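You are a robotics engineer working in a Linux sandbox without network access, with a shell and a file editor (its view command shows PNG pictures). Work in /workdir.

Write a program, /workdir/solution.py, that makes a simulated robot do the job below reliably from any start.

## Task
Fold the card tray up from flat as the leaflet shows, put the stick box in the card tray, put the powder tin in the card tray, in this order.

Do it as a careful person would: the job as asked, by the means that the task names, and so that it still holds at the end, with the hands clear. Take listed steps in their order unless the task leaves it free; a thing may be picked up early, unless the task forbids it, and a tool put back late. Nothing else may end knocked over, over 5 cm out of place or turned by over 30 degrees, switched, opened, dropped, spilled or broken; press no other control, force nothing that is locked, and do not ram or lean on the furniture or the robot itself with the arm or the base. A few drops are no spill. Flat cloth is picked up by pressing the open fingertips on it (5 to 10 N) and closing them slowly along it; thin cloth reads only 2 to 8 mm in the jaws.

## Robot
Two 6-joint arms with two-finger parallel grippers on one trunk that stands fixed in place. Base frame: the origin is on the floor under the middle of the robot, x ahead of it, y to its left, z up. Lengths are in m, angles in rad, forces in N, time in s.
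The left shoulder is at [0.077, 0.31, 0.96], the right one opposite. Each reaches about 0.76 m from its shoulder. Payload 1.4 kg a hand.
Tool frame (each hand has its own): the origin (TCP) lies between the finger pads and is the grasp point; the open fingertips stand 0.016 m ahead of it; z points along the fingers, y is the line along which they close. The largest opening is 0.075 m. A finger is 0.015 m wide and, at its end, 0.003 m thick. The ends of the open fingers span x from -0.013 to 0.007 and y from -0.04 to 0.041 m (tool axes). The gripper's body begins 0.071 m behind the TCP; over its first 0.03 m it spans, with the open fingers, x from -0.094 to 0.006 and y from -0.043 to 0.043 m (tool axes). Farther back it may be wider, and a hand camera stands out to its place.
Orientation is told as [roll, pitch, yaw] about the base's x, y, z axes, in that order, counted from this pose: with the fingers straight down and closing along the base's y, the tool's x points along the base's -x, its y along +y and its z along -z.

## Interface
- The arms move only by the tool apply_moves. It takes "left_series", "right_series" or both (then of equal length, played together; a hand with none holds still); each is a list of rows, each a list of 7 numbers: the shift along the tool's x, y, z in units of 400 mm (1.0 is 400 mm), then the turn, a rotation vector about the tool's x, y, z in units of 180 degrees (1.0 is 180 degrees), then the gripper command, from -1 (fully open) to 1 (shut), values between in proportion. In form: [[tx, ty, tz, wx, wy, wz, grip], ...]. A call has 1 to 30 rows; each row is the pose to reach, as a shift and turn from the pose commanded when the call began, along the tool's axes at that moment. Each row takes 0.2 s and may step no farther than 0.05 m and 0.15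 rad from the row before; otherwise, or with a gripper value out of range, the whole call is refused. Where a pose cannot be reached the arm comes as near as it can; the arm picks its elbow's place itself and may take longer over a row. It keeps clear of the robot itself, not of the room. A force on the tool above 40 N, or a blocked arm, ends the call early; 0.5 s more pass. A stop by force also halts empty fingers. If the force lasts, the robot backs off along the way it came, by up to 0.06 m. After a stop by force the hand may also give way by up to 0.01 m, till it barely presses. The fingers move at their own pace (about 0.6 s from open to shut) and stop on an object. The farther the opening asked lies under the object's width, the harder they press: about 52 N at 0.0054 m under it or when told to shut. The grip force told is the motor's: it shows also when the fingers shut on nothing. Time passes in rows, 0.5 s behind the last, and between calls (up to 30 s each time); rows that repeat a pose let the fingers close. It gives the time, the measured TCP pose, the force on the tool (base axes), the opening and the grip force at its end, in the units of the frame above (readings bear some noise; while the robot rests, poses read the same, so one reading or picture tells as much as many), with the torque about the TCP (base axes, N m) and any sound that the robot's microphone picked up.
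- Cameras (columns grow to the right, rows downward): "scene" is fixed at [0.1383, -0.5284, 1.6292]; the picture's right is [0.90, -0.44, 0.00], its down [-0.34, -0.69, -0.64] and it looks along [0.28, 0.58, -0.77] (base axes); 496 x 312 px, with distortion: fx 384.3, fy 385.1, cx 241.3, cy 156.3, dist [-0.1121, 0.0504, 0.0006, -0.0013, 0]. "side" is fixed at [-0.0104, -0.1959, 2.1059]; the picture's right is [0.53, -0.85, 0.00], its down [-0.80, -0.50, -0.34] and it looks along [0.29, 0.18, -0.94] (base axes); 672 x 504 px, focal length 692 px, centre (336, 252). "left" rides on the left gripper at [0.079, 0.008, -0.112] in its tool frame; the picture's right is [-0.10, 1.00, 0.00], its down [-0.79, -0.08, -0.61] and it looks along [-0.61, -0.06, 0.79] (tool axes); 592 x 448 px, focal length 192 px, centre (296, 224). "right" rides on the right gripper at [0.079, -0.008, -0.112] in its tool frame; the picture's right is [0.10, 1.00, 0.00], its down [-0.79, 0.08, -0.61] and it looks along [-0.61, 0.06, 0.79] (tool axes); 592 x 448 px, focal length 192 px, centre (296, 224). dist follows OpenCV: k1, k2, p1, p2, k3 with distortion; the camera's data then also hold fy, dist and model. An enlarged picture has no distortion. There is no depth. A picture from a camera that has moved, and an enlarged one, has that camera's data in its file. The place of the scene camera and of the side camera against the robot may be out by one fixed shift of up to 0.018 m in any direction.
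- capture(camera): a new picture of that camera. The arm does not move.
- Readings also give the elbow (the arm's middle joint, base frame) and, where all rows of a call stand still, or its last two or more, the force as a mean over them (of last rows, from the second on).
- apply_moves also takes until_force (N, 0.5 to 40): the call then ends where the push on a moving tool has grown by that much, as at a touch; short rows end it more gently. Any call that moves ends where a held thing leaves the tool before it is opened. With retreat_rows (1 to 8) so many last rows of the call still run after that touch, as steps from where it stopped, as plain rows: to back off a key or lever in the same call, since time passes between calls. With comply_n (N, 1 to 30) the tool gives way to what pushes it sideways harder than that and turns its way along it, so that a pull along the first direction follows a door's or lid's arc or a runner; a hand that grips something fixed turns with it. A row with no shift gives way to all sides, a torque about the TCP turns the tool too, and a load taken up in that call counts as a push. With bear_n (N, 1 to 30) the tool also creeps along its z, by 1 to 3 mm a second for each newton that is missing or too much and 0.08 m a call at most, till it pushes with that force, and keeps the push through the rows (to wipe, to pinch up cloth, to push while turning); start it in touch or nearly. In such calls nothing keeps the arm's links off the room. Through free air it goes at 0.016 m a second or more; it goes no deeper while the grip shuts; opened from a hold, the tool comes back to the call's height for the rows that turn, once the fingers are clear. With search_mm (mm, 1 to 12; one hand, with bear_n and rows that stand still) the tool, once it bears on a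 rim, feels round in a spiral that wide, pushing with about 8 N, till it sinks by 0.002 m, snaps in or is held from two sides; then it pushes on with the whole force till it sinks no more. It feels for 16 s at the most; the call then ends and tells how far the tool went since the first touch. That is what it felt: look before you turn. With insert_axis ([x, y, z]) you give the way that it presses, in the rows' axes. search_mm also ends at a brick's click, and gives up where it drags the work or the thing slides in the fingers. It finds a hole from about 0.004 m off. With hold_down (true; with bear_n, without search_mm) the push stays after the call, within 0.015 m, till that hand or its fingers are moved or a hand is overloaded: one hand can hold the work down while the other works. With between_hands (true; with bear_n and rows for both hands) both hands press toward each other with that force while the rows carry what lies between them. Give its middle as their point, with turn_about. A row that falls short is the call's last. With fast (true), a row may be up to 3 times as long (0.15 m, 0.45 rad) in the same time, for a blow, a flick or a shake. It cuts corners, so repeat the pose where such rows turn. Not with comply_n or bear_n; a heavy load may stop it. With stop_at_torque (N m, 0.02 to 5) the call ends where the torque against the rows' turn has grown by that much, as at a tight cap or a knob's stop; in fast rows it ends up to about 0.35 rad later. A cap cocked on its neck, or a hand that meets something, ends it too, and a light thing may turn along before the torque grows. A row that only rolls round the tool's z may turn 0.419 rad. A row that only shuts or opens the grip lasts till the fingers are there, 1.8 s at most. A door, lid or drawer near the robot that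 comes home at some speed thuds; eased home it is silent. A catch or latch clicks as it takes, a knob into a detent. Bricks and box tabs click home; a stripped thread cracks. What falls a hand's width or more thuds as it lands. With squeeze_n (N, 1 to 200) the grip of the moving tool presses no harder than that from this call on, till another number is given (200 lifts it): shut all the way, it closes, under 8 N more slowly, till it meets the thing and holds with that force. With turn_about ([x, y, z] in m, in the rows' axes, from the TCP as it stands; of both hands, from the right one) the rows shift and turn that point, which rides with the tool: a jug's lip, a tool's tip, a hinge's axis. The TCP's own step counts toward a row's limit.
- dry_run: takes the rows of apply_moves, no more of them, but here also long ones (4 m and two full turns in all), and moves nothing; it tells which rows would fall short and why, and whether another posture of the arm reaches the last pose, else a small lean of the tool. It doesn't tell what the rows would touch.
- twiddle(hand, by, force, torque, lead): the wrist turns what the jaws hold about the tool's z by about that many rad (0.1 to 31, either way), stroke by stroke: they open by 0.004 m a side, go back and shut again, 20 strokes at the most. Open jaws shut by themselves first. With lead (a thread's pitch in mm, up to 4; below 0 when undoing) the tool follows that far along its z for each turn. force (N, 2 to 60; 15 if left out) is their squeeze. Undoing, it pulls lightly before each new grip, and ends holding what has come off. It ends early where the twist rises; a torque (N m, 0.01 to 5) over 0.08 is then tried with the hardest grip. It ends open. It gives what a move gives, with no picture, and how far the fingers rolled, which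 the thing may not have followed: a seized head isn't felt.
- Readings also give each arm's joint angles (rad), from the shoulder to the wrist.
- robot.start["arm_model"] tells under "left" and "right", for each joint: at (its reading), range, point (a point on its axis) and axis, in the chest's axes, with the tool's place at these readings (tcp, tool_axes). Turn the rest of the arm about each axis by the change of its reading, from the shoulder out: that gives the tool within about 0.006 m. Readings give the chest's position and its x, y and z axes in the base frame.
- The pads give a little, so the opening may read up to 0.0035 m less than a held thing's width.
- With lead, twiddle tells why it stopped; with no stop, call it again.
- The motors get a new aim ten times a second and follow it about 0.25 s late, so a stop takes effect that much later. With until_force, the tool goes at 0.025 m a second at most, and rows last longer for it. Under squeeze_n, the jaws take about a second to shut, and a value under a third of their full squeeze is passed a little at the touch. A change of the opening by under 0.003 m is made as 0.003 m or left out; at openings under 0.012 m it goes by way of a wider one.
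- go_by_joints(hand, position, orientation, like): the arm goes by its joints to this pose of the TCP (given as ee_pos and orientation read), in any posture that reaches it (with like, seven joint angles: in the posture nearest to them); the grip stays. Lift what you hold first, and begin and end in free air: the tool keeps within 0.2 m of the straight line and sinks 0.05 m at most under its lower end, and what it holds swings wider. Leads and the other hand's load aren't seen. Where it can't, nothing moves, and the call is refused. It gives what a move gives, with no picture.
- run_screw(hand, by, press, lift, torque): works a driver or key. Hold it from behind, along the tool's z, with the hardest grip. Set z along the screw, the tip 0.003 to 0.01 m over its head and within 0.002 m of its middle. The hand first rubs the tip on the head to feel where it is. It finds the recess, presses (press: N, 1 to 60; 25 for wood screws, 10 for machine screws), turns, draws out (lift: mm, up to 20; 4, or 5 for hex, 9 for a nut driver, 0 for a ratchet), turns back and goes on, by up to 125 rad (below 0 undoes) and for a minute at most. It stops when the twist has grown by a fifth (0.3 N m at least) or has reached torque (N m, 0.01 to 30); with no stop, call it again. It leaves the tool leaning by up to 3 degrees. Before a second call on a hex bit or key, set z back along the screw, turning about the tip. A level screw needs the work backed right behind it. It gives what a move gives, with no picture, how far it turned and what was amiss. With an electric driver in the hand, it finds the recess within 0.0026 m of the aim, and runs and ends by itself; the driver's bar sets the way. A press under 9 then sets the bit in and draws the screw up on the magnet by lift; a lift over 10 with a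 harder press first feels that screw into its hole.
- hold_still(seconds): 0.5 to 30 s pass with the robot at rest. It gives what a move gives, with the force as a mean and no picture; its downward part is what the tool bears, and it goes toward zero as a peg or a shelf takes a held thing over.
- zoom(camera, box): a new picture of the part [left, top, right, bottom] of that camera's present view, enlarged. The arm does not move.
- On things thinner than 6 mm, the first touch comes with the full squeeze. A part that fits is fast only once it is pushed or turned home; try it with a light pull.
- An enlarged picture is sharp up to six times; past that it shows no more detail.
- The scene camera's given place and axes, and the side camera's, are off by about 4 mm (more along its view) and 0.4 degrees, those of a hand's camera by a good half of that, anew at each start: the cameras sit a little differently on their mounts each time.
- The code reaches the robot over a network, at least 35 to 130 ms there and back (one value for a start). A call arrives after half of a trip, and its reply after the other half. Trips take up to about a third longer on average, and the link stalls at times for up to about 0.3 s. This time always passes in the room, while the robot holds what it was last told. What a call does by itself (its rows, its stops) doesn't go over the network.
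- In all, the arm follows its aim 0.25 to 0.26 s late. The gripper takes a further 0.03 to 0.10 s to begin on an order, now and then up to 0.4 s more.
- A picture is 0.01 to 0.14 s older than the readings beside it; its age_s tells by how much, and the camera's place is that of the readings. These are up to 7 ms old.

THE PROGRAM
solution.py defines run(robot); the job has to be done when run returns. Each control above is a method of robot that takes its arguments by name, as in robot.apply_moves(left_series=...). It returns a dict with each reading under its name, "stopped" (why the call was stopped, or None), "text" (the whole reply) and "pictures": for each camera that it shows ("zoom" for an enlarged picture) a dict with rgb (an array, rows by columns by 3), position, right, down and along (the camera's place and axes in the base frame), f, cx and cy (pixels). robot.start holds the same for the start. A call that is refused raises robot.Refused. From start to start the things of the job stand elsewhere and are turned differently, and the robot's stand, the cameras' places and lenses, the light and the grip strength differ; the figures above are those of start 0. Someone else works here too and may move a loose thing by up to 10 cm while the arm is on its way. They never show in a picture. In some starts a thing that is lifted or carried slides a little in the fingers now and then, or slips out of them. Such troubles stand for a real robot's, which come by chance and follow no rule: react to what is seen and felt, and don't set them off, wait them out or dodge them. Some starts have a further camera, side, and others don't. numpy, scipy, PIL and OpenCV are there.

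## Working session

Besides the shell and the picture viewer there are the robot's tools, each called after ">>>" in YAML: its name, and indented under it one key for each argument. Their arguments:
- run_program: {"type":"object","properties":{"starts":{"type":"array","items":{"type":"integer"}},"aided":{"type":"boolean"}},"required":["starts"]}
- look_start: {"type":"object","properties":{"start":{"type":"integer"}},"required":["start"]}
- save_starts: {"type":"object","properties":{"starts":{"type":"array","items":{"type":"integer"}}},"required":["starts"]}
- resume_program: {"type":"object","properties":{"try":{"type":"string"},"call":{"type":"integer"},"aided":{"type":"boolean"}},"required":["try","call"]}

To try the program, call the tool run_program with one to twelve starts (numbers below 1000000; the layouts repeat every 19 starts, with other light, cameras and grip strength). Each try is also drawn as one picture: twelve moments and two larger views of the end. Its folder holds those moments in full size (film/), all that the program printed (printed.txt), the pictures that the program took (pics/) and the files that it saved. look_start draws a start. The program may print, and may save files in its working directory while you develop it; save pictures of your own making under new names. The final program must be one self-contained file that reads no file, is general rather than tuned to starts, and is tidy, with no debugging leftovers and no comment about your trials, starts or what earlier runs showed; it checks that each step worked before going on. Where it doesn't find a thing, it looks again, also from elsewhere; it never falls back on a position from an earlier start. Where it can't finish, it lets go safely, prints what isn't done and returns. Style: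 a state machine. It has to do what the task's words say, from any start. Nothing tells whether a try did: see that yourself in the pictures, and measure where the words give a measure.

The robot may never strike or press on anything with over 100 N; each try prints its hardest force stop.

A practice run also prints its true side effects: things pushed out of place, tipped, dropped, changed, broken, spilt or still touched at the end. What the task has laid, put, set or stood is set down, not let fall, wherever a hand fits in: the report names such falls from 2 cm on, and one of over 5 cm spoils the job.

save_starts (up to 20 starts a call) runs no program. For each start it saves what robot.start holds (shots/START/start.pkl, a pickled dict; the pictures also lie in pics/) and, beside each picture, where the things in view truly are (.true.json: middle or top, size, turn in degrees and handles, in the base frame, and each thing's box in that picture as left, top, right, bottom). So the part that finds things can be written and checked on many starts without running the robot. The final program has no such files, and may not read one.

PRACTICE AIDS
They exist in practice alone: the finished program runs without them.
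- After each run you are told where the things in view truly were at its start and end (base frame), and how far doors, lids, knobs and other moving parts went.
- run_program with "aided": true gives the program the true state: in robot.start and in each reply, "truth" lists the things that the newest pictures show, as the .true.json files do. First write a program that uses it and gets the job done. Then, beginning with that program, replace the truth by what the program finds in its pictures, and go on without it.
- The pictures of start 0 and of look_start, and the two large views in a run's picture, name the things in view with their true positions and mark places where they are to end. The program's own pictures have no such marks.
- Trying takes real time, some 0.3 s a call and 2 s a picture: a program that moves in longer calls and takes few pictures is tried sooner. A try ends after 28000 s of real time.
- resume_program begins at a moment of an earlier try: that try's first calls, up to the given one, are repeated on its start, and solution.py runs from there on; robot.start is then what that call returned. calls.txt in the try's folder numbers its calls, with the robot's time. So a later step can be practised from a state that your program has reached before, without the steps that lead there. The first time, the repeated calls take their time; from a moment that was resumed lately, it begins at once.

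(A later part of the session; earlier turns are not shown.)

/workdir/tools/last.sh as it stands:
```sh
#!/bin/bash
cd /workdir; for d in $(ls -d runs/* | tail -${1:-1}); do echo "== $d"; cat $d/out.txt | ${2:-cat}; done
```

>>> run_program:
  starts: [0,1,5,8,12,14]
  aided: true

```text
start 0: the program ran to its end; ended at 1062 s after 399 calls; force stops 0; side effects: none; picture: runs/064_start0/film.png
truly, at the start (base frame, m): card tray middle [0.354, -0.007, 0.737], turned -119.0 degrees; stick box middle [0.44, 0.239, 0.746], turned -17.0 degrees; card tray inside top [0.358, -0.009, 0.738], turned -119.0 degrees; powder tin middle [0.508, -0.298, 0.757], turned -16.0 degrees; card tray right inner wall middle [0.257, -0.184, 0.737], turned to 0.0 degrees (shut 90.0, open 0.0); card tray left front ear middle [0.336, 0.156, 0.737], turned to 0.0 degrees (shut 90.0, open 0.0); card tray right wall top middle [0.273, -0.156, 0.737], turned to 0.0 degrees (shut 90.0, open 0.0); card tray right back ear middle [0.372, -0.17, 0.737], turned to 0.0 degrees (shut 90.0, open 0.0); card tray left inner wall middle [0.451, 0.17, 0.737], turned to 0.0 degrees (shut 90.0, open 0.0); card tray left wall top middle [0.436, 0.142, 0.737], turned to 0.0 degrees (shut 90.0, open 0.0); card tray right outer wall middle [0.288, -0.128, 0.737], turned to 0.0 degrees (shut 90.0, open 0.0); card tray left outer wall middle [0.42, 0.114, 0.737], turned to 0.0 degrees (shut 90.0, open 0.0)
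truly, at the end (base frame, m): card tray middle [0.341, -0.021, 0.737], turned -81.0 degrees; stick box middle [0.44, 0.239, 0.746], turned -17.0 degrees; card tray inside top [0.345, -0.021, 0.738], turned -81.0 degrees; powder tin middle [0.508, -0.298, 0.757], turned -16.0 degrees; card tray left inner wall middle [0.311, 0.173, 0.756], turned to -0.4 degrees (shut 90.0, open 0.0); card tray right wall top middle [0.357, -0.125, 0.795], turned to 89.7 degrees (shut 90.0, open 0.0); card tray right front ear middle [0.321, -0.131, 0.764], turned to 89.6 degrees (shut 90.0, open 0.0); card tray left wall top middle [0.315, 0.146, 0.739], turned to 32.3 degrees (shut 90.0, open 0.0); card tray right outer wall middle [0.358, -0.129, 0.766], turned to 89.5 degrees (shut 90.0, open 0.0); card tray right inner wall middle [0.357, -0.121, 0.766], turned to 89.6 degrees (shut 90.0, open 0.0); card tray right back ear middle [0.394, -0.119, 0.765], turned to 89.6 degrees (shut 90.0, open 0.0); card tray left outer wall middle [0.32, 0.115, 0.737], turned to 0.0 degrees (shut 90.0, open 0.0); card tray left front ear middle [0.287, 0.083, 0.764], turned to 77.9 degrees (shut 90.0, open 0.0); card tray left back ear middle [0.361, 0.091, 0.765], turned to 84.7 degrees (shut 90.0, open 0.0); card tray front wall middle [0.276, -0.031, 0.766], turned to 90.8 degrees (shut 90.0, open 0.0); card tray back wall middle [0.407, -0.011, 0.766], turned to 90.0 degrees (shut 90.0, open 0.0)
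truly, parts that move: card tray right inner wall turns from 90 (shut) to 0 (open) degrees: 0 at the start, -6.9 to 111.4 on the way, 89.6 at the end; card tray left front ear turns from 90 (shut) to 0 (open) degrees: 0 at the start, -27.9 to 132.5 on the way, 77.9 at the end; card tray right wall top turns from 90 (shut) to 0 (open) degrees: 0 at the start, 0 to 99.2 on the way, 89.7 at the end; card tray right back ear turns from 90 (shut) to 0 (open) degrees: 0 at the start, -17.6 to 136.3 on the way, 89.6 at the end; card tray left inner wall turns from 90 (shut) to 0 (open) degrees: 0 at the start, -1 to 7.2 on the way, -0.4 at the end; card tray left wall top turns from 90 (shut) to 0 (open) degrees: 0 at the start, 0 to 32.3 on the way, 32.3 at the end; card tray right outer wall turns from 90 (shut) to 0 (open) degrees: 0 at the start, 0 to 90.5 on the way, 89.5 at the end; card tray left outer wall turns from 90 (shut) to 0 (open) degrees: 0 at the start, 0 to 7.9 on the way, 0 at the end
roll_end: the right camera does not find the tray
Not done: the tray is not folded; the stick box is not in the tray; the powder tin is not in the tray

start 1: the program ran to its end; ended at 237 s after 77 calls; force stops 0; side effects: card tray back is still touched; picture: runs/064_start1/film.png
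truly, at the start (base frame, m): card tray middle [0.328, 0.004, 0.75], turned -53.0 degrees; stick box middle [0.454, 0.35, 0.76], turned -176.0 degrees; card tray inside top [0.331, 0.007, 0.752], turned -53.0 degrees; powder tin middle [0.493, -0.265, 0.771], turned -172.0 degrees; card tray right front ear middle [0.332, -0.16, 0.75], turned to 0.0 degrees (shut 90.0, open 0.0); card tray front wall middle [0.251, -0.053, 0.75], turned to 0.0 degrees (shut 90.0, open 0.0); card tray right outer wall middle [0.41, -0.106, 0.75], turned to 0.0 degrees (shut 90.0, open 0.0); card tray right wall top middle [0.429, -0.132, 0.75], turned to 0.0 degrees (shut 90.0, open 0.0); card tray right inner wall middle [0.448, -0.158, 0.75], turned to 0.0 degrees (shut 90.0, open 0.0); card tray right back ear middle [0.484, -0.048, 0.75], turned to 0.0 degrees (shut 90.0, open 0.0); card tray back wall middle [0.405, 0.061, 0.75], turned to 0.0 degrees (shut 90.0, open 0.0); card tray left front ear middle [0.172, 0.056, 0.75], turned to 0.0 degrees (shut 90.0, open 0.0); card tray left outer wall middle [0.246, 0.115, 0.75], turned to 0.0 degrees (shut 90.0, open 0.0); card tray left wall top middle [0.227, 0.141, 0.75], turned to 0.0 degrees (shut 90.0, open 0.0); leaflet middle [0.624, -0.028, 0.881], turned -88.0 degrees; card tray left back ear middle [0.323, 0.169, 0.75], turned to 0.0 degrees (shut 90.0, open 0.0)
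truly, at the end (base frame, m): card tray middle [0.331, 0.004, 0.75], turned -52.0 degrees; stick box middle [0.454, 0.35, 0.76], turned -176.0 degrees; card tray inside top [0.334, 0.007, 0.752], turned -52.0 degrees; powder tin middle [0.493, -0.265, 0.771], turned -172.0 degrees; card tray back wall middle [0.406, 0.063, 0.75], turned to 0.0 degrees (shut 90.0, open 0.0); card tray left back ear middle [0.322, 0.169, 0.75], turned to 0.1 degrees (shut 90.0, open 0.0); card tray right back ear middle [0.488, -0.044, 0.75], turned to 0.1 degrees (shut 90.0, open 0.0); card tray right outer wall middle [0.416, -0.104, 0.75], turned to 0.1 degrees (shut 90.0, open 0.0); card tray left outer wall middle [0.246, 0.113, 0.75], turned to 0.1 degrees (shut 90.0, open 0.0); card tray right wall top middle [0.436, -0.129, 0.75], turned to -0.1 degrees (shut 90.0, open 0.0); card tray right front ear middle [0.34, -0.16, 0.75], turned to -0.0 degrees (shut 90.0, open 0.0); card tray front wall middle [0.255, -0.055, 0.75], turned to 0.2 degrees (shut 90.0, open 0.0); card tray right inner wall middle [0.455, -0.154, 0.75], turned to -0.1 degrees (shut 90.0, open 0.0); card tray left wall top middle [0.226, 0.138, 0.75], turned to -0.1 degrees (shut 90.0, open 0.0); card tray left inner wall middle [0.207, 0.163, 0.75], turned to -0.1 degrees (shut 90.0, open 0.0); card tray left front ear middle [0.174, 0.052, 0.751], turned to 0.5 degrees (shut 90.0, open 0.0)
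truly, parts that move: card tray right front ear turns from 90 (shut) to 0 (open) degrees: 0 at the start, -0.2 to 0 on the way, -0 at the end; card tray front wall turns from 90 (shut) to 0 (open) degrees: 0 at the start, 0 to 1.7 on the way, 0.2 at the end; card tray right outer wall turns from 90 (shut) to 0 (open) degrees: 0 at the start, 0 to 1.1 on the way, 0.1 at the end; card tray right wall top turns from 90 (shut) to 0 (open) degrees: 0 at the start, -0.1 to 0 on the way, -0.1 at the end; card tray right inner wall turns from 90 (shut) to 0 (open) degrees: 0 at the start, -0.1 to 0 on the way, -0.1 at the end; card tray right back ear turns from 90 (shut) to 0 (open) degrees: 0 at the start, 0 to 0.1 on the way, 0.1 at the end; card tray back wall turns from 90 (shut) to 0 (open) degrees: 0 at the start, 0 to 6.7 on the way, 0 at the end; card tray left front ear turns from 90 (shut) to 0 (open) degrees: 0 at the start, 0 to 0.6 on the way, 0.5 at the end
crease_walls: the edge slipped off the finger
crease_walls: the edge slipped off the finger

start 5: the program ran to its end; ended at 906 s after 325 calls; force stops 0; side effects: none; picture: runs/064_start5/film.png
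truly, at the start (base frame, m): card tray middle [0.373, -0.013, 0.735], turned -64.0 degrees; stick box middle [0.359, 0.296, 0.744], turned 16.0 degrees; card tray inside top [0.376, -0.011, 0.736], turned -64.0 degrees; powder tin middle [0.518, -0.302, 0.755], turned -42.0 degrees; card tray left back ear middle [0.398, 0.15, 0.735], turned to 0.0 degrees (shut 90.0, open 0.0); card tray left wall top middle [0.298, 0.14, 0.735], turned to 0.0 degrees (shut 90.0, open 0.0); card tray left inner wall middle [0.284, 0.169, 0.735], turned to 0.0 degrees (shut 90.0, open 0.0); card tray left outer wall middle [0.312, 0.111, 0.735], turned to 0.0 degrees (shut 90.0, open 0.0); card tray left front ear middle [0.229, 0.067, 0.735], turned to 0.0 degrees (shut 90.0, open 0.0); card tray back wall middle [0.459, 0.029, 0.735], turned to 0.0 degrees (shut 90.0, open 0.0); card tray front wall middle [0.287, -0.055, 0.735], turned to 0.0 degrees (shut 90.0, open 0.0); leaflet middle [0.664, 0.018, 0.866], turned -78.0 degrees; card tray right back ear middle [0.516, -0.092, 0.735], turned to 0.0 degrees (shut 90.0, open 0.0); card tray right outer wall middle [0.433, -0.136, 0.735], turned to 0.0 degrees (shut 90.0, open 0.0); card tray right front ear middle [0.347, -0.175, 0.735], turned to 0.0 degrees (shut 90.0, open 0.0); card tray right wall top middle [0.447, -0.165, 0.735], turned to 0.0 degrees (shut 90.0, open 0.0)
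truly, at the end (base frame, m): card tray middle [0.371, 0.006, 0.735], turned -90.0 degrees; stick box middle [0.358, 0.303, 0.744], turned 9.0 degrees; card tray inside top [0.375, 0.006, 0.736], turned -90.0 degrees; powder tin middle [0.518, -0.302, 0.755], turned -42.0 degrees; card tray left inner wall middle [0.371, 0.207, 0.736], turned to 0.3 degrees (shut 90.0, open 0.0); card tray right inner wall middle [0.371, -0.145, 0.786], turned to 9.5 degrees (shut 90.0, open 0.0); card tray left front ear middle [0.294, 0.14, 0.761], turned to -13.0 degrees (shut 90.0, open 0.0); card tray right wall top middle [0.372, -0.157, 0.757], turned to 83.9 degrees (shut 90.0, open 0.0); card tray left wall top middle [0.371, 0.176, 0.735], turned to 0.5 degrees (shut 90.0, open 0.0); card tray right front ear middle [0.33, -0.104, 0.766], turned to 80.1 degrees (shut 90.0, open 0.0); card tray left outer wall middle [0.371, 0.143, 0.735], turned to 0.8 degrees (shut 90.0, open 0.0); card tray right outer wall middle [0.371, -0.13, 0.744], turned to 18.7 degrees (shut 90.0, open 0.0); card tray left back ear middle [0.443, 0.14, 0.762], turned to -6.8 degrees (shut 90.0, open 0.0); card tray right back ear middle [0.411, -0.103, 0.765], turned to 82.0 degrees (shut 90.0, open 0.0); card tray front wall middle [0.301, 0.006, 0.764], turned to 82.4 degrees (shut 90.0, open 0.0); card tray back wall middle [0.44, 0.006, 0.764], turned to 85.3 degrees (shut 90.0, open 0.0)
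truly, parts that move: card tray left back ear turns from 90 (shut) to 0 (open) degrees: 0 at the start, -18.1 to 0 on the way, -6.8 at the end; card tray left wall top turns from 90 (shut) to 0 (open) degrees: 0 at the start, 0 to 0.6 on the way, 0.5 at the end; card tray left inner wall turns from 90 (shut) to 0 (open) degrees: 0 at the start, 0 to 0.4 on the way, 0.3 at the end; card tray left outer wall turns from 90 (shut) to 0 (open) degrees: 0 at the start, 0 to 2.5 on the way, 0.8 at the end; card tray left front ear turns from 90 (shut) to 0 (open) degrees: 0 at the start, -27.9 to 0 on the way, -13 at the end; card tray back wall turns from 90 (shut) to 0 (open) degrees: 0 at the start, 0 to 142.7 on the way, 85.3 at the end; card tray front wall turns from 90 (shut) to 0 (open) degrees: 0 at the start, 0 to 146.8 on the way, 82.4 at the end; card tray right back ear turns from 90 (shut) to 0 (open) degrees: 0 at the start, -18.1 to 138.7 on the way, 82 at the end
Not done: the tray is not folded; the stick box is not in the tray; the powder tin is not in the tray

start 8: the program ran to its end; ended at 856 s after 312 calls; force stops 0; side effects: none; picture: runs/064_start8/film.png
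truly, at the start (base frame, m): card tray middle [0.491, -0.033, 0.741], turned 119.0 degrees; stick box middle [0.406, 0.322, 0.75], turned 176.0 degrees; card tray inside top [0.488, -0.035, 0.742], turned 119.0 degrees; powder tin middle [0.455, -0.26, 0.761], turned -155.0 degrees; card tray back wall middle [0.407, -0.079, 0.741], turned to 0.0 degrees (shut 90.0, open 0.0); card tray right back ear middle [0.344, 0.039, 0.741], turned to 0.0 degrees (shut 90.0, open 0.0); card tray left back ear middle [0.474, -0.196, 0.741], turned to 0.0 degrees (shut 90.0, open 0.0); card tray right inner wall middle [0.394, 0.144, 0.741], turned to 0.0 degrees (shut 90.0, open 0.0); card tray right wall top middle [0.409, 0.116, 0.741], turned to 0.0 degrees (shut 90.0, open 0.0); card tray right outer wall middle [0.425, 0.087, 0.741], turned to 0.0 degrees (shut 90.0, open 0.0); card tray left outer wall middle [0.558, -0.153, 0.741], turned to 0.0 degrees (shut 90.0, open 0.0); card tray left wall top middle [0.573, -0.182, 0.741], turned to 0.0 degrees (shut 90.0, open 0.0); card tray front wall middle [0.575, 0.013, 0.741], turned to 0.0 degrees (shut 90.0, open 0.0); card tray right front ear middle [0.509, 0.13, 0.741], turned to 0.0 degrees (shut 90.0, open 0.0); card tray left inner wall middle [0.589, -0.21, 0.741], turned to 0.0 degrees (shut 90.0, open 0.0); card tray left front ear middle [0.639, -0.105, 0.741], turned to 0.0 degrees (shut 90.0, open 0.0)
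truly, at the end (base frame, m): card tray middle [0.395, -0.01, 0.741], turned 91.0 degrees; stick box middle [0.406, 0.322, 0.75], turned 176.0 degrees; card tray inside top [0.391, -0.01, 0.742], turned 91.0 degrees; powder tin middle [0.553, -0.304, 0.761], turned -155.0 degrees; card tray left inner wall middle [0.399, -0.204, 0.766], turned to -0.3 degrees (shut 90.0, open 0.0); card tray right inner wall middle [0.39, 0.191, 0.742], turned to 0.3 degrees (shut 90.0, open 0.0); card tray right back ear middle [0.316, 0.122, 0.768], turned to -13.1 degrees (shut 90.0, open 0.0); card tray left wall top middle [0.399, -0.179, 0.746], turned to 34.7 degrees (shut 90.0, open 0.0); card tray left back ear middle [0.358, -0.123, 0.77], turned to 76.0 degrees (shut 90.0, open 0.0); card tray right wall top middle [0.39, 0.16, 0.742], turned to 0.5 degrees (shut 90.0, open 0.0); card tray left outer wall middle [0.398, -0.148, 0.742], turned to 3.1 degrees (shut 90.0, open 0.0); card tray right outer wall middle [0.391, 0.127, 0.741], turned to 0.8 degrees (shut 90.0, open 0.0); card tray left front ear middle [0.437, -0.121, 0.771], turned to 76.6 degrees (shut 90.0, open 0.0); card tray right front ear middle [0.464, 0.126, 0.768], turned to -6.7 degrees (shut 90.0, open 0.0); card tray back wall middle [0.326, -0.012, 0.77], turned to 86.2 degrees (shut 90.0, open 0.0); card tray front wall middle [0.463, -0.008, 0.77], turned to 85.2 degrees (shut 90.0, open 0.0)
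truly, parts that move: card tray back wall turns from 90 (shut) to 0 (open) degrees: 0 at the start, 0 to 146.8 on the way, 86.2 at the end; card tray right back ear turns from 90 (shut) to 0 (open) degrees: 0 at the start, -27.9 to 0 on the way, -13.1 at the end; card tray left back ear turns from 90 (shut) to 0 (open) degrees: 0 at the start, -27.9 to 129.4 on the way, 76 at the end; card tray right inner wall turns from 90 (shut) to 0 (open) degrees: 0 at the start, 0 to 0.3 on the way, 0.3 at the end; card tray right wall top turns from 90 (shut) to 0 (open) degrees: 0 at the start, 0 to 0.5 on the way, 0.5 at the end; card tray right outer wall turns from 90 (shut) to 0 (open) degrees: 0 at the start, 0 to 1.9 on the way, 0.8 at the end; card tray left outer wall turns from 90 (shut) to 0 (open) degrees: 0 at the start, 0 to 6.6 on the way, 3.1 at the end; card tray left wall top turns from 90 (shut) to 0 (open) degrees: 0 at the start, 0 to 34.8 on the way, 34.7 at the end
crease_walls: the tray is not where it was
Not done: the tray is not folded; the stick box is not in the tray; the powder tin is not in the tray

start 12: the program ran to its end; ended at 152 s after 54 calls; force stops 0; side effects: none; picture: runs/064_start12/film.png
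truly, at the start (base frame, m): card tray middle [0.294, 0.113, 0.747], turned -55.0 degrees; stick box middle [0.324, 0.418, 0.756], turned -138.0 degrees; card tray inside top [0.297, 0.115, 0.748], turned -55.0 degrees; powder tin middle [0.503, -0.17, 0.767], turned -44.0 degrees; card tray left back ear middle [0.294, 0.277, 0.747], turned to 0.0 degrees (shut 90.0, open 0.0); card tray left outer wall middle [0.215, 0.226, 0.747], turned to 0.0 degrees (shut 90.0, open 0.0); card tray left wall top middle [0.197, 0.252, 0.747], turned to 0.0 degrees (shut 90.0, open 0.0); card tray left inner wall middle [0.179, 0.278, 0.747], turned to 0.0 degrees (shut 90.0, open 0.0); card tray back wall middle [0.372, 0.168, 0.747], turned to 0.0 degrees (shut 90.0, open 0.0); card tray left front ear middle [0.14, 0.169, 0.747], turned to 0.0 degrees (shut 90.0, open 0.0); card tray front wall middle [0.216, 0.058, 0.747], turned to 0.0 degrees (shut 90.0, open 0.0); card tray right back ear middle [0.448, 0.056, 0.747], turned to 0.0 degrees (shut 90.0, open 0.0); card tray right outer wall middle [0.373, 0.0, 0.747], turned to 0.0 degrees (shut 90.0, open 0.0); card tray right wall top middle [0.391, -0.026, 0.747], turned to 0.0 degrees (shut 90.0, open 0.0); card tray right front ear middle [0.294, -0.052, 0.747], turned to 0.0 degrees (shut 90.0, open 0.0); card tray right inner wall middle [0.41, -0.052, 0.747], turned to 0.0 degrees (shut 90.0, open 0.0)
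truly, at the end (base frame, m): card tray middle [0.233, 0.075, 0.747], turned -62.0 degrees; stick box middle [0.324, 0.418, 0.756], turned -138.0 degrees; card tray inside top [0.237, 0.077, 0.748], turned -62.0 degrees; powder tin middle [0.503, -0.17, 0.767], turned -44.0 degrees; card tray right back ear middle [0.377, -0.001, 0.76], turned to -0.0 degrees (shut 90.0, open 0.0); card tray right outer wall middle [0.298, -0.046, 0.747], turned to 0.0 degrees (shut 90.0, open 0.0); card tray back wall middle [0.315, 0.118, 0.761], turned to 27.8 degrees (shut 90.0, open 0.0); card tray right wall top middle [0.313, -0.075, 0.747], turned to -0.0 degrees (shut 90.0, open 0.0); card tray right inner wall middle [0.328, -0.103, 0.747], turned to -0.0 degrees (shut 90.0, open 0.0); card tray left back ear middle [0.251, 0.237, 0.76], turned to 0.0 degrees (shut 90.0, open 0.0); card tray right front ear middle [0.214, -0.087, 0.755], turned to -0.1 degrees (shut 90.0, open 0.0); card tray front wall middle [0.15, 0.031, 0.756], turned to 17.8 degrees (shut 90.0, open 0.0); card tray left inner wall middle [0.139, 0.254, 0.747], turned to -0.5 degrees (shut 90.0, open 0.0); card tray left wall top middle [0.154, 0.225, 0.747], turned to -0.4 degrees (shut 90.0, open 0.0); card tray left outer wall middle [0.169, 0.197, 0.747], turned to 0.4 degrees (shut 90.0, open 0.0); leaflet middle [0.633, 0.103, 0.878], turned -71.0 degrees
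truly, parts that move: card tray left back ear turns from 90 (shut) to 0 (open) degrees: 0 at the start, 0 to 0 on the way, 0 at the end; card tray left outer wall turns from 90 (shut) to 0 (open) degrees: 0 at the start, -0.3 to 2.5 on the way, 0.4 at the end; card tray left wall top turns from 90 (shut) to 0 (open) degrees: 0 at the start, -1.4 to 0 on the way, -0.4 at the end; card tray left inner wall turns from 90 (shut) to 0 (open) degrees: 0 at the start, -1.4 to 0 on the way, -0.5 at the end; card tray back wall turns from 90 (shut) to 0 (open) degrees: 0 at the start, 0 to 60 on the way, 27.8 at the end; card tray left front ear turns from 90 (shut) to 0 (open) degrees: 0 at the start, 0 to 0.2 on the way, 0.1 at the end; card tray front wall turns from 90 (shut) to 0 (open) degrees: 0 at the start, 0 to 32.5 on the way, 17.8 at the end; card tray right back ear turns from 90 (shut) to 0 (open) degrees: 0 at the start, 0 to 0 on the way, -0 at the end
crease_walls: the left arm stopped short: stopped in row 5 (left hand): the held thing left the tool; the commanded pose is now the measured one
move_tray: the tray is not where it was

start 14: the program ran to its end; ended at 592 s after 215 calls; force stops 0; side effects: none; picture: runs/064_start14/film.png
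truly, at the start (base frame, m): card tray middle [0.484, 0.021, 0.735], turned -111.0 degrees; stick box middle [0.627, 0.289, 0.744], turned 117.0 degrees; card tray inside top [0.487, 0.02, 0.736], turned -111.0 degrees; powder tin middle [0.521, -0.287, 0.755], turned 59.0 degrees; card tray right inner wall middle [0.411, -0.167, 0.735], turned to 0.0 degrees (shut 90.0, open 0.0); card tray left front ear middle [0.444, 0.181, 0.735], turned to 0.0 degrees (shut 90.0, open 0.0); card tray right wall top middle [0.422, -0.137, 0.735], turned to 0.0 degrees (shut 90.0, open 0.0); card tray left inner wall middle [0.556, 0.209, 0.735], turned to 0.0 degrees (shut 90.0, open 0.0)
truly, at the end (base frame, m): card tray middle [0.386, 0.062, 0.735], turned -85.0 degrees; stick box middle [0.627, 0.289, 0.744], turned 117.0 degrees; card tray inside top [0.39, 0.063, 0.736], turned -85.0 degrees; powder tin middle [0.521, -0.287, 0.755], turned 59.0 degrees; card tray right inner wall middle [0.399, -0.104, 0.805], turned to 3.3 degrees (shut 90.0, open 0.0); card tray right wall top middle [0.398, -0.091, 0.776], turned to 21.2 degrees (shut 90.0, open 0.0); card tray right back ear middle [0.432, -0.042, 0.764], turned to 85.6 degrees (shut 90.0, open 0.0); card tray right outer wall middle [0.396, -0.067, 0.754], turned to 41.7 degrees (shut 90.0, open 0.0); card tray right front ear middle [0.351, -0.054, 0.768], turned to 74.8 degrees (shut 90.0, open 0.0); card tray back wall middle [0.453, 0.068, 0.764], turned to 86.8 degrees (shut 90.0, open 0.0); card tray front wall middle [0.313, 0.057, 0.763], turned to 78.4 degrees (shut 90.0, open 0.0); card tray left front ear middle [0.296, 0.19, 0.761], turned to -13.3 degrees (shut 90.0, open 0.0); card tray left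 inner wall middle [0.37, 0.263, 0.735], turned to 0.3 degrees (shut 90.0, open 0.0); card tray left wall top middle [0.372, 0.232, 0.735], turned to 0.5 degrees (shut 90.0, open 0.0); card tray left outer wall middle [0.375, 0.199, 0.735], turned to -0.0 degrees (shut 90.0, open 0.0); card tray left back ear middle [0.449, 0.202, 0.762], turned to -11.5 degrees (shut 90.0, open 0.0)
truly, parts that move: card tray right inner wall turns from 90 (shut) to 0 (open) degrees: 0 at the start, 0 to 15.1 on the way, 3.3 at the end; card tray left front ear turns from 90 (shut) to 0 (open) degrees: 0 at the start, -27.9 to 0 on the way, -13.3 at the end; card tray right wall top turns from 90 (shut) to 0 (open) degrees: 0 at the start, 0 to 39.3 on the way, 21.2 at the end; card tray left inner wall turns from 90 (shut) to 0 (open) degrees: 0 at the start, 0 to 0.3 on the way, 0.3 at the end; card tray front wall turns from 90 (shut) to 0 (open) degrees: 0 at the start, 0 to 146.8 on the way, 78.4 at the end; card tray right front ear turns from 90 (shut) to 0 (open) degrees: 0 at the start, -27.9 to 127.2 on the way, 74.8 at the end; card tray left outer wall turns from 90 (shut) to 0 (open) degrees: 0 at the start, 0 to 1.9 on the way, -0 at the end; card tray left wall top turns from 90 (shut) to 0 (open) degrees: 0 at the start, 0 to 0.5 on the way, 0.5 at the end
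crease_walls: the right camera does not find the tray
seat_end: the right camera does not find the tray
```

```bash
cd /workdir; tools/last.sh 6
```

```text
== runs/064_start0
 4 r ERR tray[-6 4 -2]
 7 l ERR tray[-6 5 -2]
 8 r ERR tray[-3 7 -1]
0 survey | W 0 0 @[354 -7] -29 ERR tray[-3 6 -1]
 12 r ERR tray[-5 1 -1]
 32 r ERR w-=73/80 tray[13 -6 -4]
 34 r ERR tray[4 -9 -3]
8 crease_walls room 20 l [-75 -135]0[0 -5] pin [0 91]120[12 7] | W 46 26 @[371 -24] -1 
 43 r ERR tray[-9 3 1]
 45 r ERR tray[-7 3 1]
41 fold_wall -1 room 18 l [-80 -121]0[0 -10] pin [50 0]90[37 0] | W 88 26 L e -13 0 R e -13 0 @[371 -24] -1 
57 fold_wall 1 room 18 l [-80 134]0[-15 10] pin [50 -20]60[12 -7] | W 88 85 L e -13 -6 R e -13 -6 @[369 -24] -1 
 88 r ERR tray[-7 3 0]
 90 r ERR tray[-6 2 0]
 96 r ERR tray[9 -9 0]
77 fold_ear 1 -1 room 20 r [141 -104]180[15 0] pin [-80 -68]-1[-12 -4] | W 86 85 L e -13 -6 R e 82 -6 @[366 -24] -1 ERR tray[7 -8 0] stick box[19 7 -1] powder tin[20 3 -1]
 120 r ERR tray[6 -5 0]
96 fold_ear 1 1 room 20 r [143 98]146[29 8] pin [-80 68]0[0 4] | W 86 84 L e -13 -6 R e 82 80 @[365 -24] -2 ERR stick box[16 5 -1] powder tin[17 1 -1]
 145 r ERR i+=80/1 t+=84/14 tray[6 -4 -1]
120 raise_end 1 room 9 r [238 0]90[24 0] pin [-80 66]0[-24 0] | W 84 88 L e -13 -6 o 1 0 0 R e 82 86 o 51 14 1 @[364 -14] -3 ERR i+=80/1 t+=84/14 stick box[15 7 0] powder tin[16 3 0]
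 153 l ERR i+=80/1 t+=83/14
 158 r ERR i+=78/1 t+=75/14 o+=30/48 tray[15 10 0]
 160 r ERR i+=79/1 t+=75/14 o+=29/48 tray[7 8 0]
 162 r ERR i+=78/1 t+=73/14 o+=25/48 tray[6 6 0]
145 roll_end 1 room 19 r [140 0]90[0 0] pin [-90 -66]0[0 0] TROUBLE 179 the right camera does not find the tray | W 76 80 L e -13 -7 o 8 8 7 R e 82 80 o 14 27 9 @[362 -155] -23 tilt 25
 190 l ERR i+=60/0 t+=55/23 o+=52/26
 191 r ERR tray[8 -1 0]
179 recover | W 87 80 L e -10 -6 o 1 1 1 R e 82 80 o 26 23 0 @[371 -23] -5 ERR tray[7 -1 0] stick box[11 16 -1] powder tin[12 12 -1]
 195 l ERR tray[-5 -1 0]
 200 r ERR tray[6 -1 0]
 202 r ERR tray[5 -3 0]
 209 l ERR tray[3 -7 0]
191 move_tray room 20 l [0 -88]0[0 0] | W 88 80 L e -10 -6 o 0 1 1 R e 82 80 o 26 23 0 @[354 -16] 6 ERR tray[3 -6 0] stick box[17 14 -1] powder tin[18 10 -1]
209 raise_end 1 room 9 r [238 0]90[24 0] pin [-80 66]0[-24 0] | W 84 89 L e -10 -6 o 1 1 1 R e 82 86 o 51 28 3 @[353 -12] 5 ERR stick box[14 14 -1] powder tin[15 10 -1]
 240 HEARD click, click
227 roll_end 1 room 5 r [182 0]90[15 0] pin [-80 66]0[-24 0] | W 88 90 L e -10 -6 o 1 1 1 R e 90 90 o 90 80 99 @[354 -11] 6 ERR stick box[14 13 -1] powder tin[15 9 -1]
 258 r ERR tray[-13 8 0]
 260 r ERR tray[-11 6 0]
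 262 r ERR tray[-8 6 0]
 268 r ERR tray[6 -2 0]
250 seat_end 1 room 20 r [104 0]180[0 0] | W 88 90 L e -10 -6 o 0 1 1 R e 90 90 o 90 90 90 @[354 -12] 5 ERR stick box[12 13 -1] powder tin[13 9 -1]
 270 r ERR w-=101/88 tray[-6 5 0]
 272 r ERR tray[-5 6 0]
268 fold_ear -1 -1 room 9 l [-147 -103]0[0 8] pin [90 -68]-179[12 -4] | W 88 90 L e 78 -6 o 0 1 1 R e 90 90 o 90 90 90 @[353 -20] 5 ERR stick box[13 9 1] powder tin[14 5 1]
 308 l ERR tray[3 5 -2]
287 fold_ear -1 1 room 20 l [-143 98]34[-29 8] pin [80 68]180[0 4] | W 88 90 L e 78 85 o 0 1 1 R e 90 90 o 90 90 90 @[351 -21] 6 tilt 3 
 335 l ERR i-=14/-1
308 raise_end -1 room 6 l [-238 0]90[-24 0] pin [40 -66]0[12 0] | W 91 90 L e 78 85 o 0 28 -1 R e 90 90 o 90 90 90 @[346 -23] 6 ERR i-=14/-1 t-=15/28
 338 l ERR i-=15/-1
 340 l ERR i-=14/-1
 349 l ERR t-=13/30
335 raise_end -1 room 5 l [-238 0]90[-24 0] pin [40 -66]0[12 0] | W 91 90 L e 78 85 o 0 30 -1 R e 90 90 o 90 90 90 @[344 -23] 7 ERR i-=13/-1 t-=13/30
 352 l ERR i-=15/-1 t-=14/30
 354 l ERR i-=14/-1 t-=14/30
 363 l ERR i-=16/-0 t-=16/31
349 raise_end -1 room 7 l [-238 0]90[-24 0] pin [40 -66]0[12 0] | W 91 90 L e 78 85 o 0 31 0 R e 90 90 o 90 90 90 @[342 -23] 8 ERR i-=16/-0 t-=16/31
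 366 l ERR i-=15/-0 t-=16/31
 377 l ERR i-=16/-0 t-=16/32
363 raise_end -1 room 9 l [-238 0]90[-24 0] pin [40 -66]0[12 0] | W 91 90 L e 78 85 o 0 32 0 R e 90 90 o 90 90 90 @[341 -22] 8 ERR i-=16/-0 t-=16/32
 382 l ERR i-=15/-0 t-=17/32
 391 l ERR i-=17/-0 t-=17/32
377 raise_end -1 room 10 l [-238 0]90[-24 0] pin [40 -66]0[12 0] | W 91 90 L e 78 85 o 0 32 0 R e 90 90 o 90 90 90 @[341 -21] 9 ERR i-=17/-0 t-=17/32
END 399 sim 1062 real 1431 cpu 162
== runs/064_start1
 4 r ERR tray[7 5 1]
 7 l ERR tray[4 5 0]
0 survey | W 0 0 @[328 4] 37 
8 crease_walls room 20 r [75 -135]180[0 -5] pin [0 91]60[-12 7] TROUBLE 25 the edge slipped off the finger | W 0 0 L e 1 0 @[328 4] 37
 35 l ERR tray[13 -8 2]
25 recover | W 0 0 L e 1 0 @[328 4] 37 
 43 r ERR tray[6 1 0]
36 crease_walls room 20 r [75 -135]180[0 -5] pin [0 91]60[-12 7] TROUBLE 51 the edge slipped off the finger | W 0 0 @[330 4] 38
 61 l ERR tray[10 -10 0]
51 recover | W 0 0 @[330 4] 38 
62 crease_walls room 20 r [75 -135]180[0 -5] pin [0 91]60[-12 7] TROUBLE 77 the edge slipped off the finger | W 0 0 @[331 4] 38
END 77 sim 237 real 268 cpu 42
== runs/064_start12
 4 r ERR tray[-6 3 0]
0 survey | W 0 0 @[294 113] 35 
 12 r ERR tray[-5 2 4]
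 14 r ERR tray[-5 3 3]
 32 r ERR w+=73/44 tray[8 -5 0]
8 crease_walls room 20 l [-75 135]0[-12 5] pin [0 -91]143[37 0] TROUBLE 33 the left arm stopped short: stopped in row 5 (left hand): the held thing left the tool; the commanded pose is now the measured one | W 18 28 @[233 75] 28
 40 l ERR t-=84/-0 i-=85/-0 w+=96/28 tray[-7 60 1]
 41 r ERR t-=84/-0 i-=85/-0 w+=70/28 tray[12 5 0]
33 recover | W 18 28 @[233 75] 28 ERR t-=84/-0 i-=85/-0 w+=70/28 tray[10 4 0] stick box[-20 6 -2] powder tin[-12 7 -2]
 43 l ERR t-=79/-0 i-=80/-0 w+=89/28 e--=-27/0 tray[13 30 0]
41 move_tray room 20 l [0 88]0[0 0] TROUBLE 43 the tray is not where it was | W 18 28 @[233 75] 28
 50 l ERR t-=84/-0 i-=84/-0 w+=95/28 e--=-27/0 tray[-9 36 1]
 51 r ERR t-=84/-0 i-=84/-0 w+=70/28 e--=-27/0 tray[15 5 1]
43 recover | W 18 28 @[233 75] 28 ERR t-=84/-0 i-=84/-0 w+=70/28 e--=-27/0 w-=12/18 tray[13 4 1] stick box[-33 7 -2] powder tin[-25 8 -2]
 54 r ERR t-=84/-0 i-=84/-0 w+=36/28 e--=-27/0 tray[-7 -9 0]
51 crease_walls room 20 r [100 80]0[0 0] TROUBLE 54 the tray is not where it was | W 18 28 @[233 75] 28
END 54 sim 152 real 187 cpu 50
== runs/064_start14
 4 r ERR tray[-6 0 0]
 7 l ERR tray[-5 1 -1]
0 survey | W 0 0 @[484 21] -21 
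 34 r ERR tray[10 5 0]
 36 r ERR tray[8 -2 0]
 38 r ERR tray[5 1 0]
 45 l ERR w-=33/44 tray[-13 -6 0]
8 crease_walls room 19 l [-20 -135]0[0 -5] pin [50 91]30[23 13] | W 44 20 @[398 11] 1 ERR w-=33/44 tray[-11 -5 0] stick box[14 -8 0]
 47 r ERR tray[-9 -4 1]
 51 l ERR tray[6 -1 1]
 61 l ERR tray[-10 -2 0]
45 fold_wall -1 room 18 l [-80 -130]0[0 -10] pin [50 0]90[37 0] | W 88 20 L e -13 0 R e -13 0 @[398 12] 0 ERR tray[-8 -2 0] stick box[12 -8 -2]
 67 r ERR tray[-8 -3 1]
 82 l ERR tray[-7 -3 0]
61 fold_wall 1 room 18 l [-80 136]0[0 0] pin [50 -20]60[23 -13] | W 88 87 L e -13 -12 R e -13 -12 @[397 12] 1 ERR tray[-6 -2 0] stick box[14 -8 -2]
 88 l ERR tray[9 0 1]
 90 l ERR tray[8 0 1]
 95 r ERR tray[-6 2 1]
 97 r ERR tray[-5 1 1]
 105 r ERR tray[20 11 0]
82 fold_ear 1 -1 room 20 r [146 -97]-177[14 -23] pin [-50 -68]-2[-24 -4] | W 86 86 L e -13 -12 R e 75 -12 @[395 13] 2 ERR e+-=62/75 tray[17 10 0] stick box[0 17 -2] powder tin[-9 15 -2]
 122 r ERR tray[-7 -2 0]
 124 r ERR tray[-7 -1 0]
 126 r ERR tray[-6 -1 0]
 132 r ERR tray[11 1 -1]
105 fold_ear 1 1 room 20 r [140 104]146[29 8] pin [-80 68]0[0 4] | W 86 85 L e -13 -12 R e 75 86 @[394 13] 1 ERR tray[10 1 -1] stick box[8 11 -2]
 157 r ERR i+=86/1 t+=86/11 tray[8 1 0]
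132 raise_end 1 room 8 r [238 0]90[24 0] pin [-80 66]0[-24 0] | W 80 89 L e -13 -12 o 1 0 0 R e 79 86 o 50 11 1 @[391 19] 1 ERR i+=86/1 t+=86/11 tray[7 1 0] stick box[8 11 -2]
 160 r ERR i+=90/15 t+=89/39 o+=47/34
 162 r ERR i+=87/6 t+=87/29
 164 r ERR i+=90/6 t+=89/29 o+=59/70 w+=24/89
 177 r ERR i+=90/3 t+=90/21 o+=90/51 w+=11/89 tray[18 11 0]
157 roll_end 1 room 14 r [143 0]90[0 0] pin [-80 66]0[-24 0] | W 78 89 L e -13 -12 o 1 0 0 R e 78 87 o 51 21 3 @[392 19] 2 ERR i+=90/3 t+=90/21 o+=90/51 w+=11/89 tray[16 9 0] stick box[-2 21 -2] powder tin[-11 19 -2]
 185 l ERR i+=90/3 t+=90/21 o+=90/51 w+=-1/87 tray[3 -5 -1]
 187 l ERR i+=90/3 t+=90/21 o+=90/51 w+=1/87 tray[3 -5 -1]
177 crease_walls room 17 r [75 135]180[12 5] pin [0 -91]-29[0 -14] TROUBLE 192 the right camera does not find the tray | W 78 87 L e -13 -12 o 1 0 0 R e 78 86 o 51 21 3 @[392 19] 2
 202 l ERR i+=90/3 t+=90/21 o+=90/51 tray[-20 -3 0]
 203 r ERR i+=90/3 t+=90/21 o+=90/51 tray[27 9 0]
192 recover | W 78 87 L e -13 -12 o 1 0 0 R e 78 86 o 51 21 3 @[392 19] 2 ERR i+=90/3 t+=90/21 o+=90/51 tray[23 8 0] stick box[-2 33 -2] powder tin[-11 31 -2]
203 seat_end 1 room 20 r [104 0]180[0 0] TROUBLE 205 the right camera does not find the tray | W 78 87 L e -13 -12 R e 75 86 o 42 21 3 @[386 61] 5
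 212 l ERR i+=90/3 t+=90/21 e+-=90/75 o+=90/42 tray[-21 -6 0]
 213 r ERR i+=90/3 t+=90/21 e+-=90/75 o+=90/42 tray[23 -2 0]
205 recover | W 78 87 L e -13 -12 R e 75 86 o 42 21 3 @[386 62] 5 ERR i+=90/3 t+=90/21 e+-=90/75 o+=90/42 tray[19 -2 0] stick box[6 33 -2] powder tin[-3 31 -2]
213 seat_end 1 room 20 r [104 0]180[0 0] TROUBLE 215 the right camera does not find the tray | W 78 87 L e -13 -12 R e 75 86 o 42 21 3 @[386 62] 5
END 215 sim 591 real 712 cpu 93
== runs/064_start5
0 survey | W 0 0 @[373 -13] 26 
 16 r ERR tray[-6 0 1]
 18 r ERR tray[-5 0 -1]
 32 l ERR w+=13/26
 34 l ERR w+=17/26
 41 r ERR tray[8 -2 0]
8 crease_walls room 20 r [75 -135]180[0 -5] pin [0 91]60[-12 7] | W 44 26 @[397 -15] 3 ERR tray[7 -2 0]
41 fold_wall -1 room 18 l [-80 -123]0[0 -10] pin [50 0]90[37 0] | W 88 26 L e -13 0 R e -13 0 @[397 -15] 3 
 70 r ERR w+=-11/26
 76 r ERR tray[6 -1 0]
57 fold_wall 1 room 18 r [80 134]180[0 0] pin [-50 -20]120[-23 -13] | W 88 85 L e -13 -7 R e -13 -7 @[398 -17] 3 
 88 r ERR tray[-5 0 0]
76 fold_ear 1 -1 room 20 r [147 -96]-173[28 -22] pin [-70 -68]-1[-12 -4] | W 85 85 L e -13 -7 R e 80 -7 @[396 -17] 3 
97 fold_ear 1 1 room 20 r [143 98]146[29 8] pin [-80 68]0[0 4] | W 85 86 L e -13 -7 R e 80 82 @[395 -16] 2 
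 145 r ERR t+=91/15 i+=91/1 tray[6 2 0]
120 raise_end 1 room 8 r [238 0]90[24 0] pin [-80 66]0[-24 0] | W 82 89 L e -13 -7 o 1 1 0 R e 81 86 o 51 15 1 @[389 -8] 2 ERR e++=74/86 t+=91/15 i+=91/1 tray[5 1 0] stick box[5 11 0]
 153 l ERR t+=91/15 i+=91/1
 158 r ERR i+=90/14
 160 r ERR o+=22/2 t+=66/126 i+=83/9
 173 r ERR e++=71/110 e+-=86/112 t+=84/154 i+=90/24
145 roll_end 1 room 19 r [145 0]90[0 0] pin [-90 -66]0[0 0] | W 90 82 L e -13 -7 o 1 0 0 R e 112 110 o 2 154 24 @[390 -9] 1 ERR e++=71/110 e+-=86/112 t+=84/154 i+=90/24
 181 l ERR e++=71/111 e+-=86/112 t+=84/155 i+=90/22
 186 r ERR e+-=85/112 t+=79/155 i+=91/20
 188 r ERR e+-=85/111 t+=80/154 i+=91/20
 197 r ERR e+-=84/104 t+=82/150 i+=86/19
173 raise_end 1 room 8 r [238 0]90[24 0] pin [-80 66]0[-24 0] | W 84 90 L e -13 -7 o 1 0 0 R e 104 107 o 3 150 19 @[388 -3] 1 ERR e+-=84/104 t+=82/150 i+=86/19
 200 r ERR e++=8/82 t+=66/93 i+=75/11 tray[-5 0 0]
 202 r ERR e++=9/82 t+=49/93 i+=63/11
 211 r ERR e++=11/82 t+=55/93 i+=59/11 tray[6 2 0]
197 raise_end 1 room 8 r [238 0]90[24 0] pin [-80 66]0[-24 0] | W 84 89 L e -13 -7 o 1 0 0 R e 80 82 o 24 93 11 @[385 4] 1 ERR e++=11/82 t+=55/93 i+=59/11 stick box[2 12 0]
 219 l ERR e++=11/82 t+=52/93 i+=56/11
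 224 r ERR e++=13/82 t+=53/93 i+=56/11
 226 r ERR w-=91/84 e++=14/82 t+=52/93 i+=57/11
 232 r ERR t+=46/72 i+=51/8 tray[7 7 0]
211 fold_ear 1 1 room 20 r [158 80]61[15 8] pin [-80 68]1[-12 4] | W 84 82 L e -13 -7 o 1 0 0 R e 80 82 o 22 72 8 @[371 21] -3 ERR t+=46/72 i+=51/8 tray[6 6 0] stick box[-3 15 0]
 240 l ERR t+=46/74 i+=51/8
 247 r ERR t+=44/74 i+=49/8
 249 r ERR t+=44/74 i+=50/8
 258 r ERR e++=11/82 t+=48/84 i+=54/9 tray[8 4 0]
232 raise_end 1 room 8 r [238 0]90[24 0] pin [-80 66]0[-24 0] | W 83 88 L e -13 -7 o 1 0 0 R e 80 82 o 24 84 9 @[371 28] -2 ERR e++=11/82 t+=48/84 i+=54/9 tray[7 3 0] stick box[-1 17 0] powder tin[-2 13 0]
 261 r ERR e++=11/82 t+=46/84 i+=49/9
 263 r ERR e++=12/82 t+=46/84 i+=48/9
 271 r ERR t+=45/66 i+=47/8 tray[9 7 -1]
258 fold_ear 1 1 room 14 r [158 80]61[15 8] pin [-80 68]2[-24 4] | W 84 81 L e -13 -7 o 1 0 0 R e 80 82 o 23 66 8 @[357 39] -5 ERR t+=45/66 i+=47/8 tray[8 6 -1] stick box[-3 13 0] powder tin[-5 16 0]
 280 l ERR t+=45/74 i+=48/8 tray[-4 -6 0]
 282 l ERR t+=46/74 i+=48/8
 287 r ERR t+=43/74 i+=46/8 tray[8 4 0]
 289 r ERR t+=43/74 i+=46/8 tray[6 1 -2]
 297 l ERR t+=43/74 i+=46/8 tray[-6 -2 0]
271 move_tray room 20 l [0 88]0[0 0] | W 84 85 L e -13 -7 R e 80 82 o 22 74 8 @[370 -1] 0 ERR t+=43/74 i+=46/8
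 299 l ERR t+=42/74 i+=45/8
 301 l ERR t+=41/74 i+=45/8
 306 r ERR t+=42/74 i+=46/8
 308 r ERR t+=42/74 i+=45/8
 317 r ERR t+=48/84 i+=50/10 tray[7 2 0]
297 raise_end 1 room 8 r [238 0]90[24 0] pin [-80 66]0[-24 0] | W 82 88 L e -13 -7 o 1 0 0 R e 80 82 o 19 84 10 @[371 6] 0 ERR t+=48/84 i+=50/10 tray[6 2 0] stick box[1 12 0] powder tin[-1 15 0]
END 325 sim 906 real 1126 cpu 131
== runs/064_start8
 4 r ERR tray[5 -13 -3]
 7 l ERR tray[3 -7 -2]
 8 r ERR tray[3 -9 -2]
0 survey | W 0 0 @[491 -33] 29 ERR tray[2 -8 -2]
 19 r ERR tray[0 -10 2]
8 clear_away powder tin | W 0 0 @[491 -33] 29 ERR tray[0 -9 2]
 28 l ERR tray[2 -8 2]
 30 l ERR tray[2 -6 2]
 32 l ERR tray[1 -5 2]
25 crease_walls room 19 r [20 -135]180[0 -5] pin [-50 91]61[-14 0] TROUBLE 32 the tray is not where it was | W 0 0 @[491 -33] 29
 40 l ERR tray[-6 6 1]
 41 r ERR tray[-9 4 1]
32 recover | W 0 0 @[491 -33] 29 ERR tray[-8 4 1] stick box[-6 -13 -4]
 44 l ERR tray[-1 -6 -1]
 51 r ERR tray[7 2 -1]
 53 r ERR tray[7 2 0]
 68 l ERR w-=84/76 w+=21/32 tray[1 9 -10]
 70 l ERR w-=86/78 w+=22/32 tray[-4 6 -13]
 77 r ERR w+=24/32 tray[-9 -8 3]
41 crease_walls room 19 r [75 -135]180[0 -5] pin [0 91]150[-23 13] | W 44 32 @[397 5] 1 ERR w+=24/32 tray[-8 -7 3] powder tin[7 -10 1]
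 87 l ERR tray[1 -5 2]
 89 l ERR tray[1 -5 1]
 95 l ERR tray[-6 -1 1]
77 fold_wall -1 room 18 l [-80 -122]0[0 -10] pin [50 0]90[37 0] | W 88 32 L e -13 0 R e -13 0 @[397 5] 1 
 108 l ERR tray[1 -5 0]
 112 l ERR tray[0 -6 0]
95 fold_wall 1 room 18 l [-80 131]0[0 0] pin [50 -20]60[23 -13] | W 88 85 L e -13 -7 R e -13 -7 @[397 6] 2 
 131 r ERR tray[1 8 0]
 133 r ERR tray[1 7 0]
 135 r ERR tray[1 6 0]
 141 r ERR tray[-13 -2 0]
118 fold_ear 1 -1 room 16 r [146 -97]-177[14 -23] pin [-50 -68]-2[-24 -4] | W 86 85 L e -13 -7 R e 76 -7 @[394 6] 2 ERR tray[-11 -2 0] stick box[-4 -16 -2] powder tin[4 -14 2]
 150 l ERR tray[-2 -5 0]
141 fold_ear 1 1 room 20 r [143 98]146[29 8] pin [-80 68]0[0 4] | W 86 84 L e -13 -7 R e 76 77 @[392 5] 2 ERR stick box[-5 -12 -3]
 197 r ERR t+=15/30 i+=14/-1
168 raise_end 1 room 8 r [238 0]90[24 0] pin [-80 66]0[-24 0] | W 86 90 L e -13 -7 o 1 0 0 R e 76 77 o 2 30 -1 @[390 12] 3 ERR t+=15/30 i+=14/-1
 200 r ERR t+=15/30
 211 r ERR t+=18/32 i+=16/-0
197 raise_end 1 room 8 r [238 0]90[24 0] pin [-80 66]0[-24 0] | W 86 90 L e -13 -7 o 1 0 0 R e 76 77 o 2 32 0 @[392 17] 5 ERR t+=18/32 i+=16/-0
 214 r ERR t+=17/32 i+=15/-0
 216 r ERR t+=17/32 i+=14/-0
 225 r ERR t+=17/33 i+=15/-0
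211 raise_end 1 room 8 r [238 0]90[24 0] pin [-80 66]0[-24 0] | W 86 90 L e -13 -7 o 1 0 0 R e 76 77 o 3 33 0 @[397 21] 6 ERR t+=17/33 i+=15/-0
 239 r ERR t+=16/34 i+=14/-0
225 raise_end 1 room 7 r [238 0]90[24 0] pin [-80 66]0[-24 0] | W 86 90 L e -13 -7 o 1 0 0 R e 76 77 o 3 34 0 @[399 25] 7 ERR t+=16/34 i+=14/-0 stick box[-7 -13 -3]
 247 l ERR t+=16/34 i+=14/-0 tray[6 -4 0]
 249 l ERR t+=15/34 i+=14/-0
 254 r ERR t+=17/34 i+=15/-0
239 move_tray room 20 l [0 -88]0[0 0] | W 88 85 L e -13 -7 R e 76 76 o 3 34 0 @[396 -9] 1 ERR t+=17/34 i+=15/-0
 270 r ERR t+=18/34 i+=16/-0
 272 r ERR t+=18/34 i+=15/-0
 281 r ERR e+-=-1/76 t+=12/35
263 raise_end 1 room 8 r [238 0]90[24 0] pin [-80 66]0[-24 0] | W 88 90 L e -13 -7 o 1 0 0 R e 76 77 o 3 35 0 @[395 -10] 1 ERR e+-=-1/76 t+=12/35 i+=13/-0 stick box[-5 -11 -3]
 294 r ERR e+-=1/76 t+=17/35 i+=18/-0 tray[9 3 0]
 296 r ERR e+-=-0/76 t+=17/35 i+=18/-0 tray[7 2 0]
 298 r ERR w-=102/86 e+-=0/76 t+=15/35 i+=15/-0 tray[6 2 -1]
 304 r ERR t+=16/35 i+=15/-0
281 fold_ear 1 -1 room 18 r [151 -86]-173[28 -22] pin [-80 -68]0[0 -4] | W 86 85 L e -13 -7 o 1 0 0 R e 76 77 o 3 35 0 @[395 -10] 1 ERR t+=16/35 i+=15/-0
END 312 sim 856 real 1068 cpu 147
```

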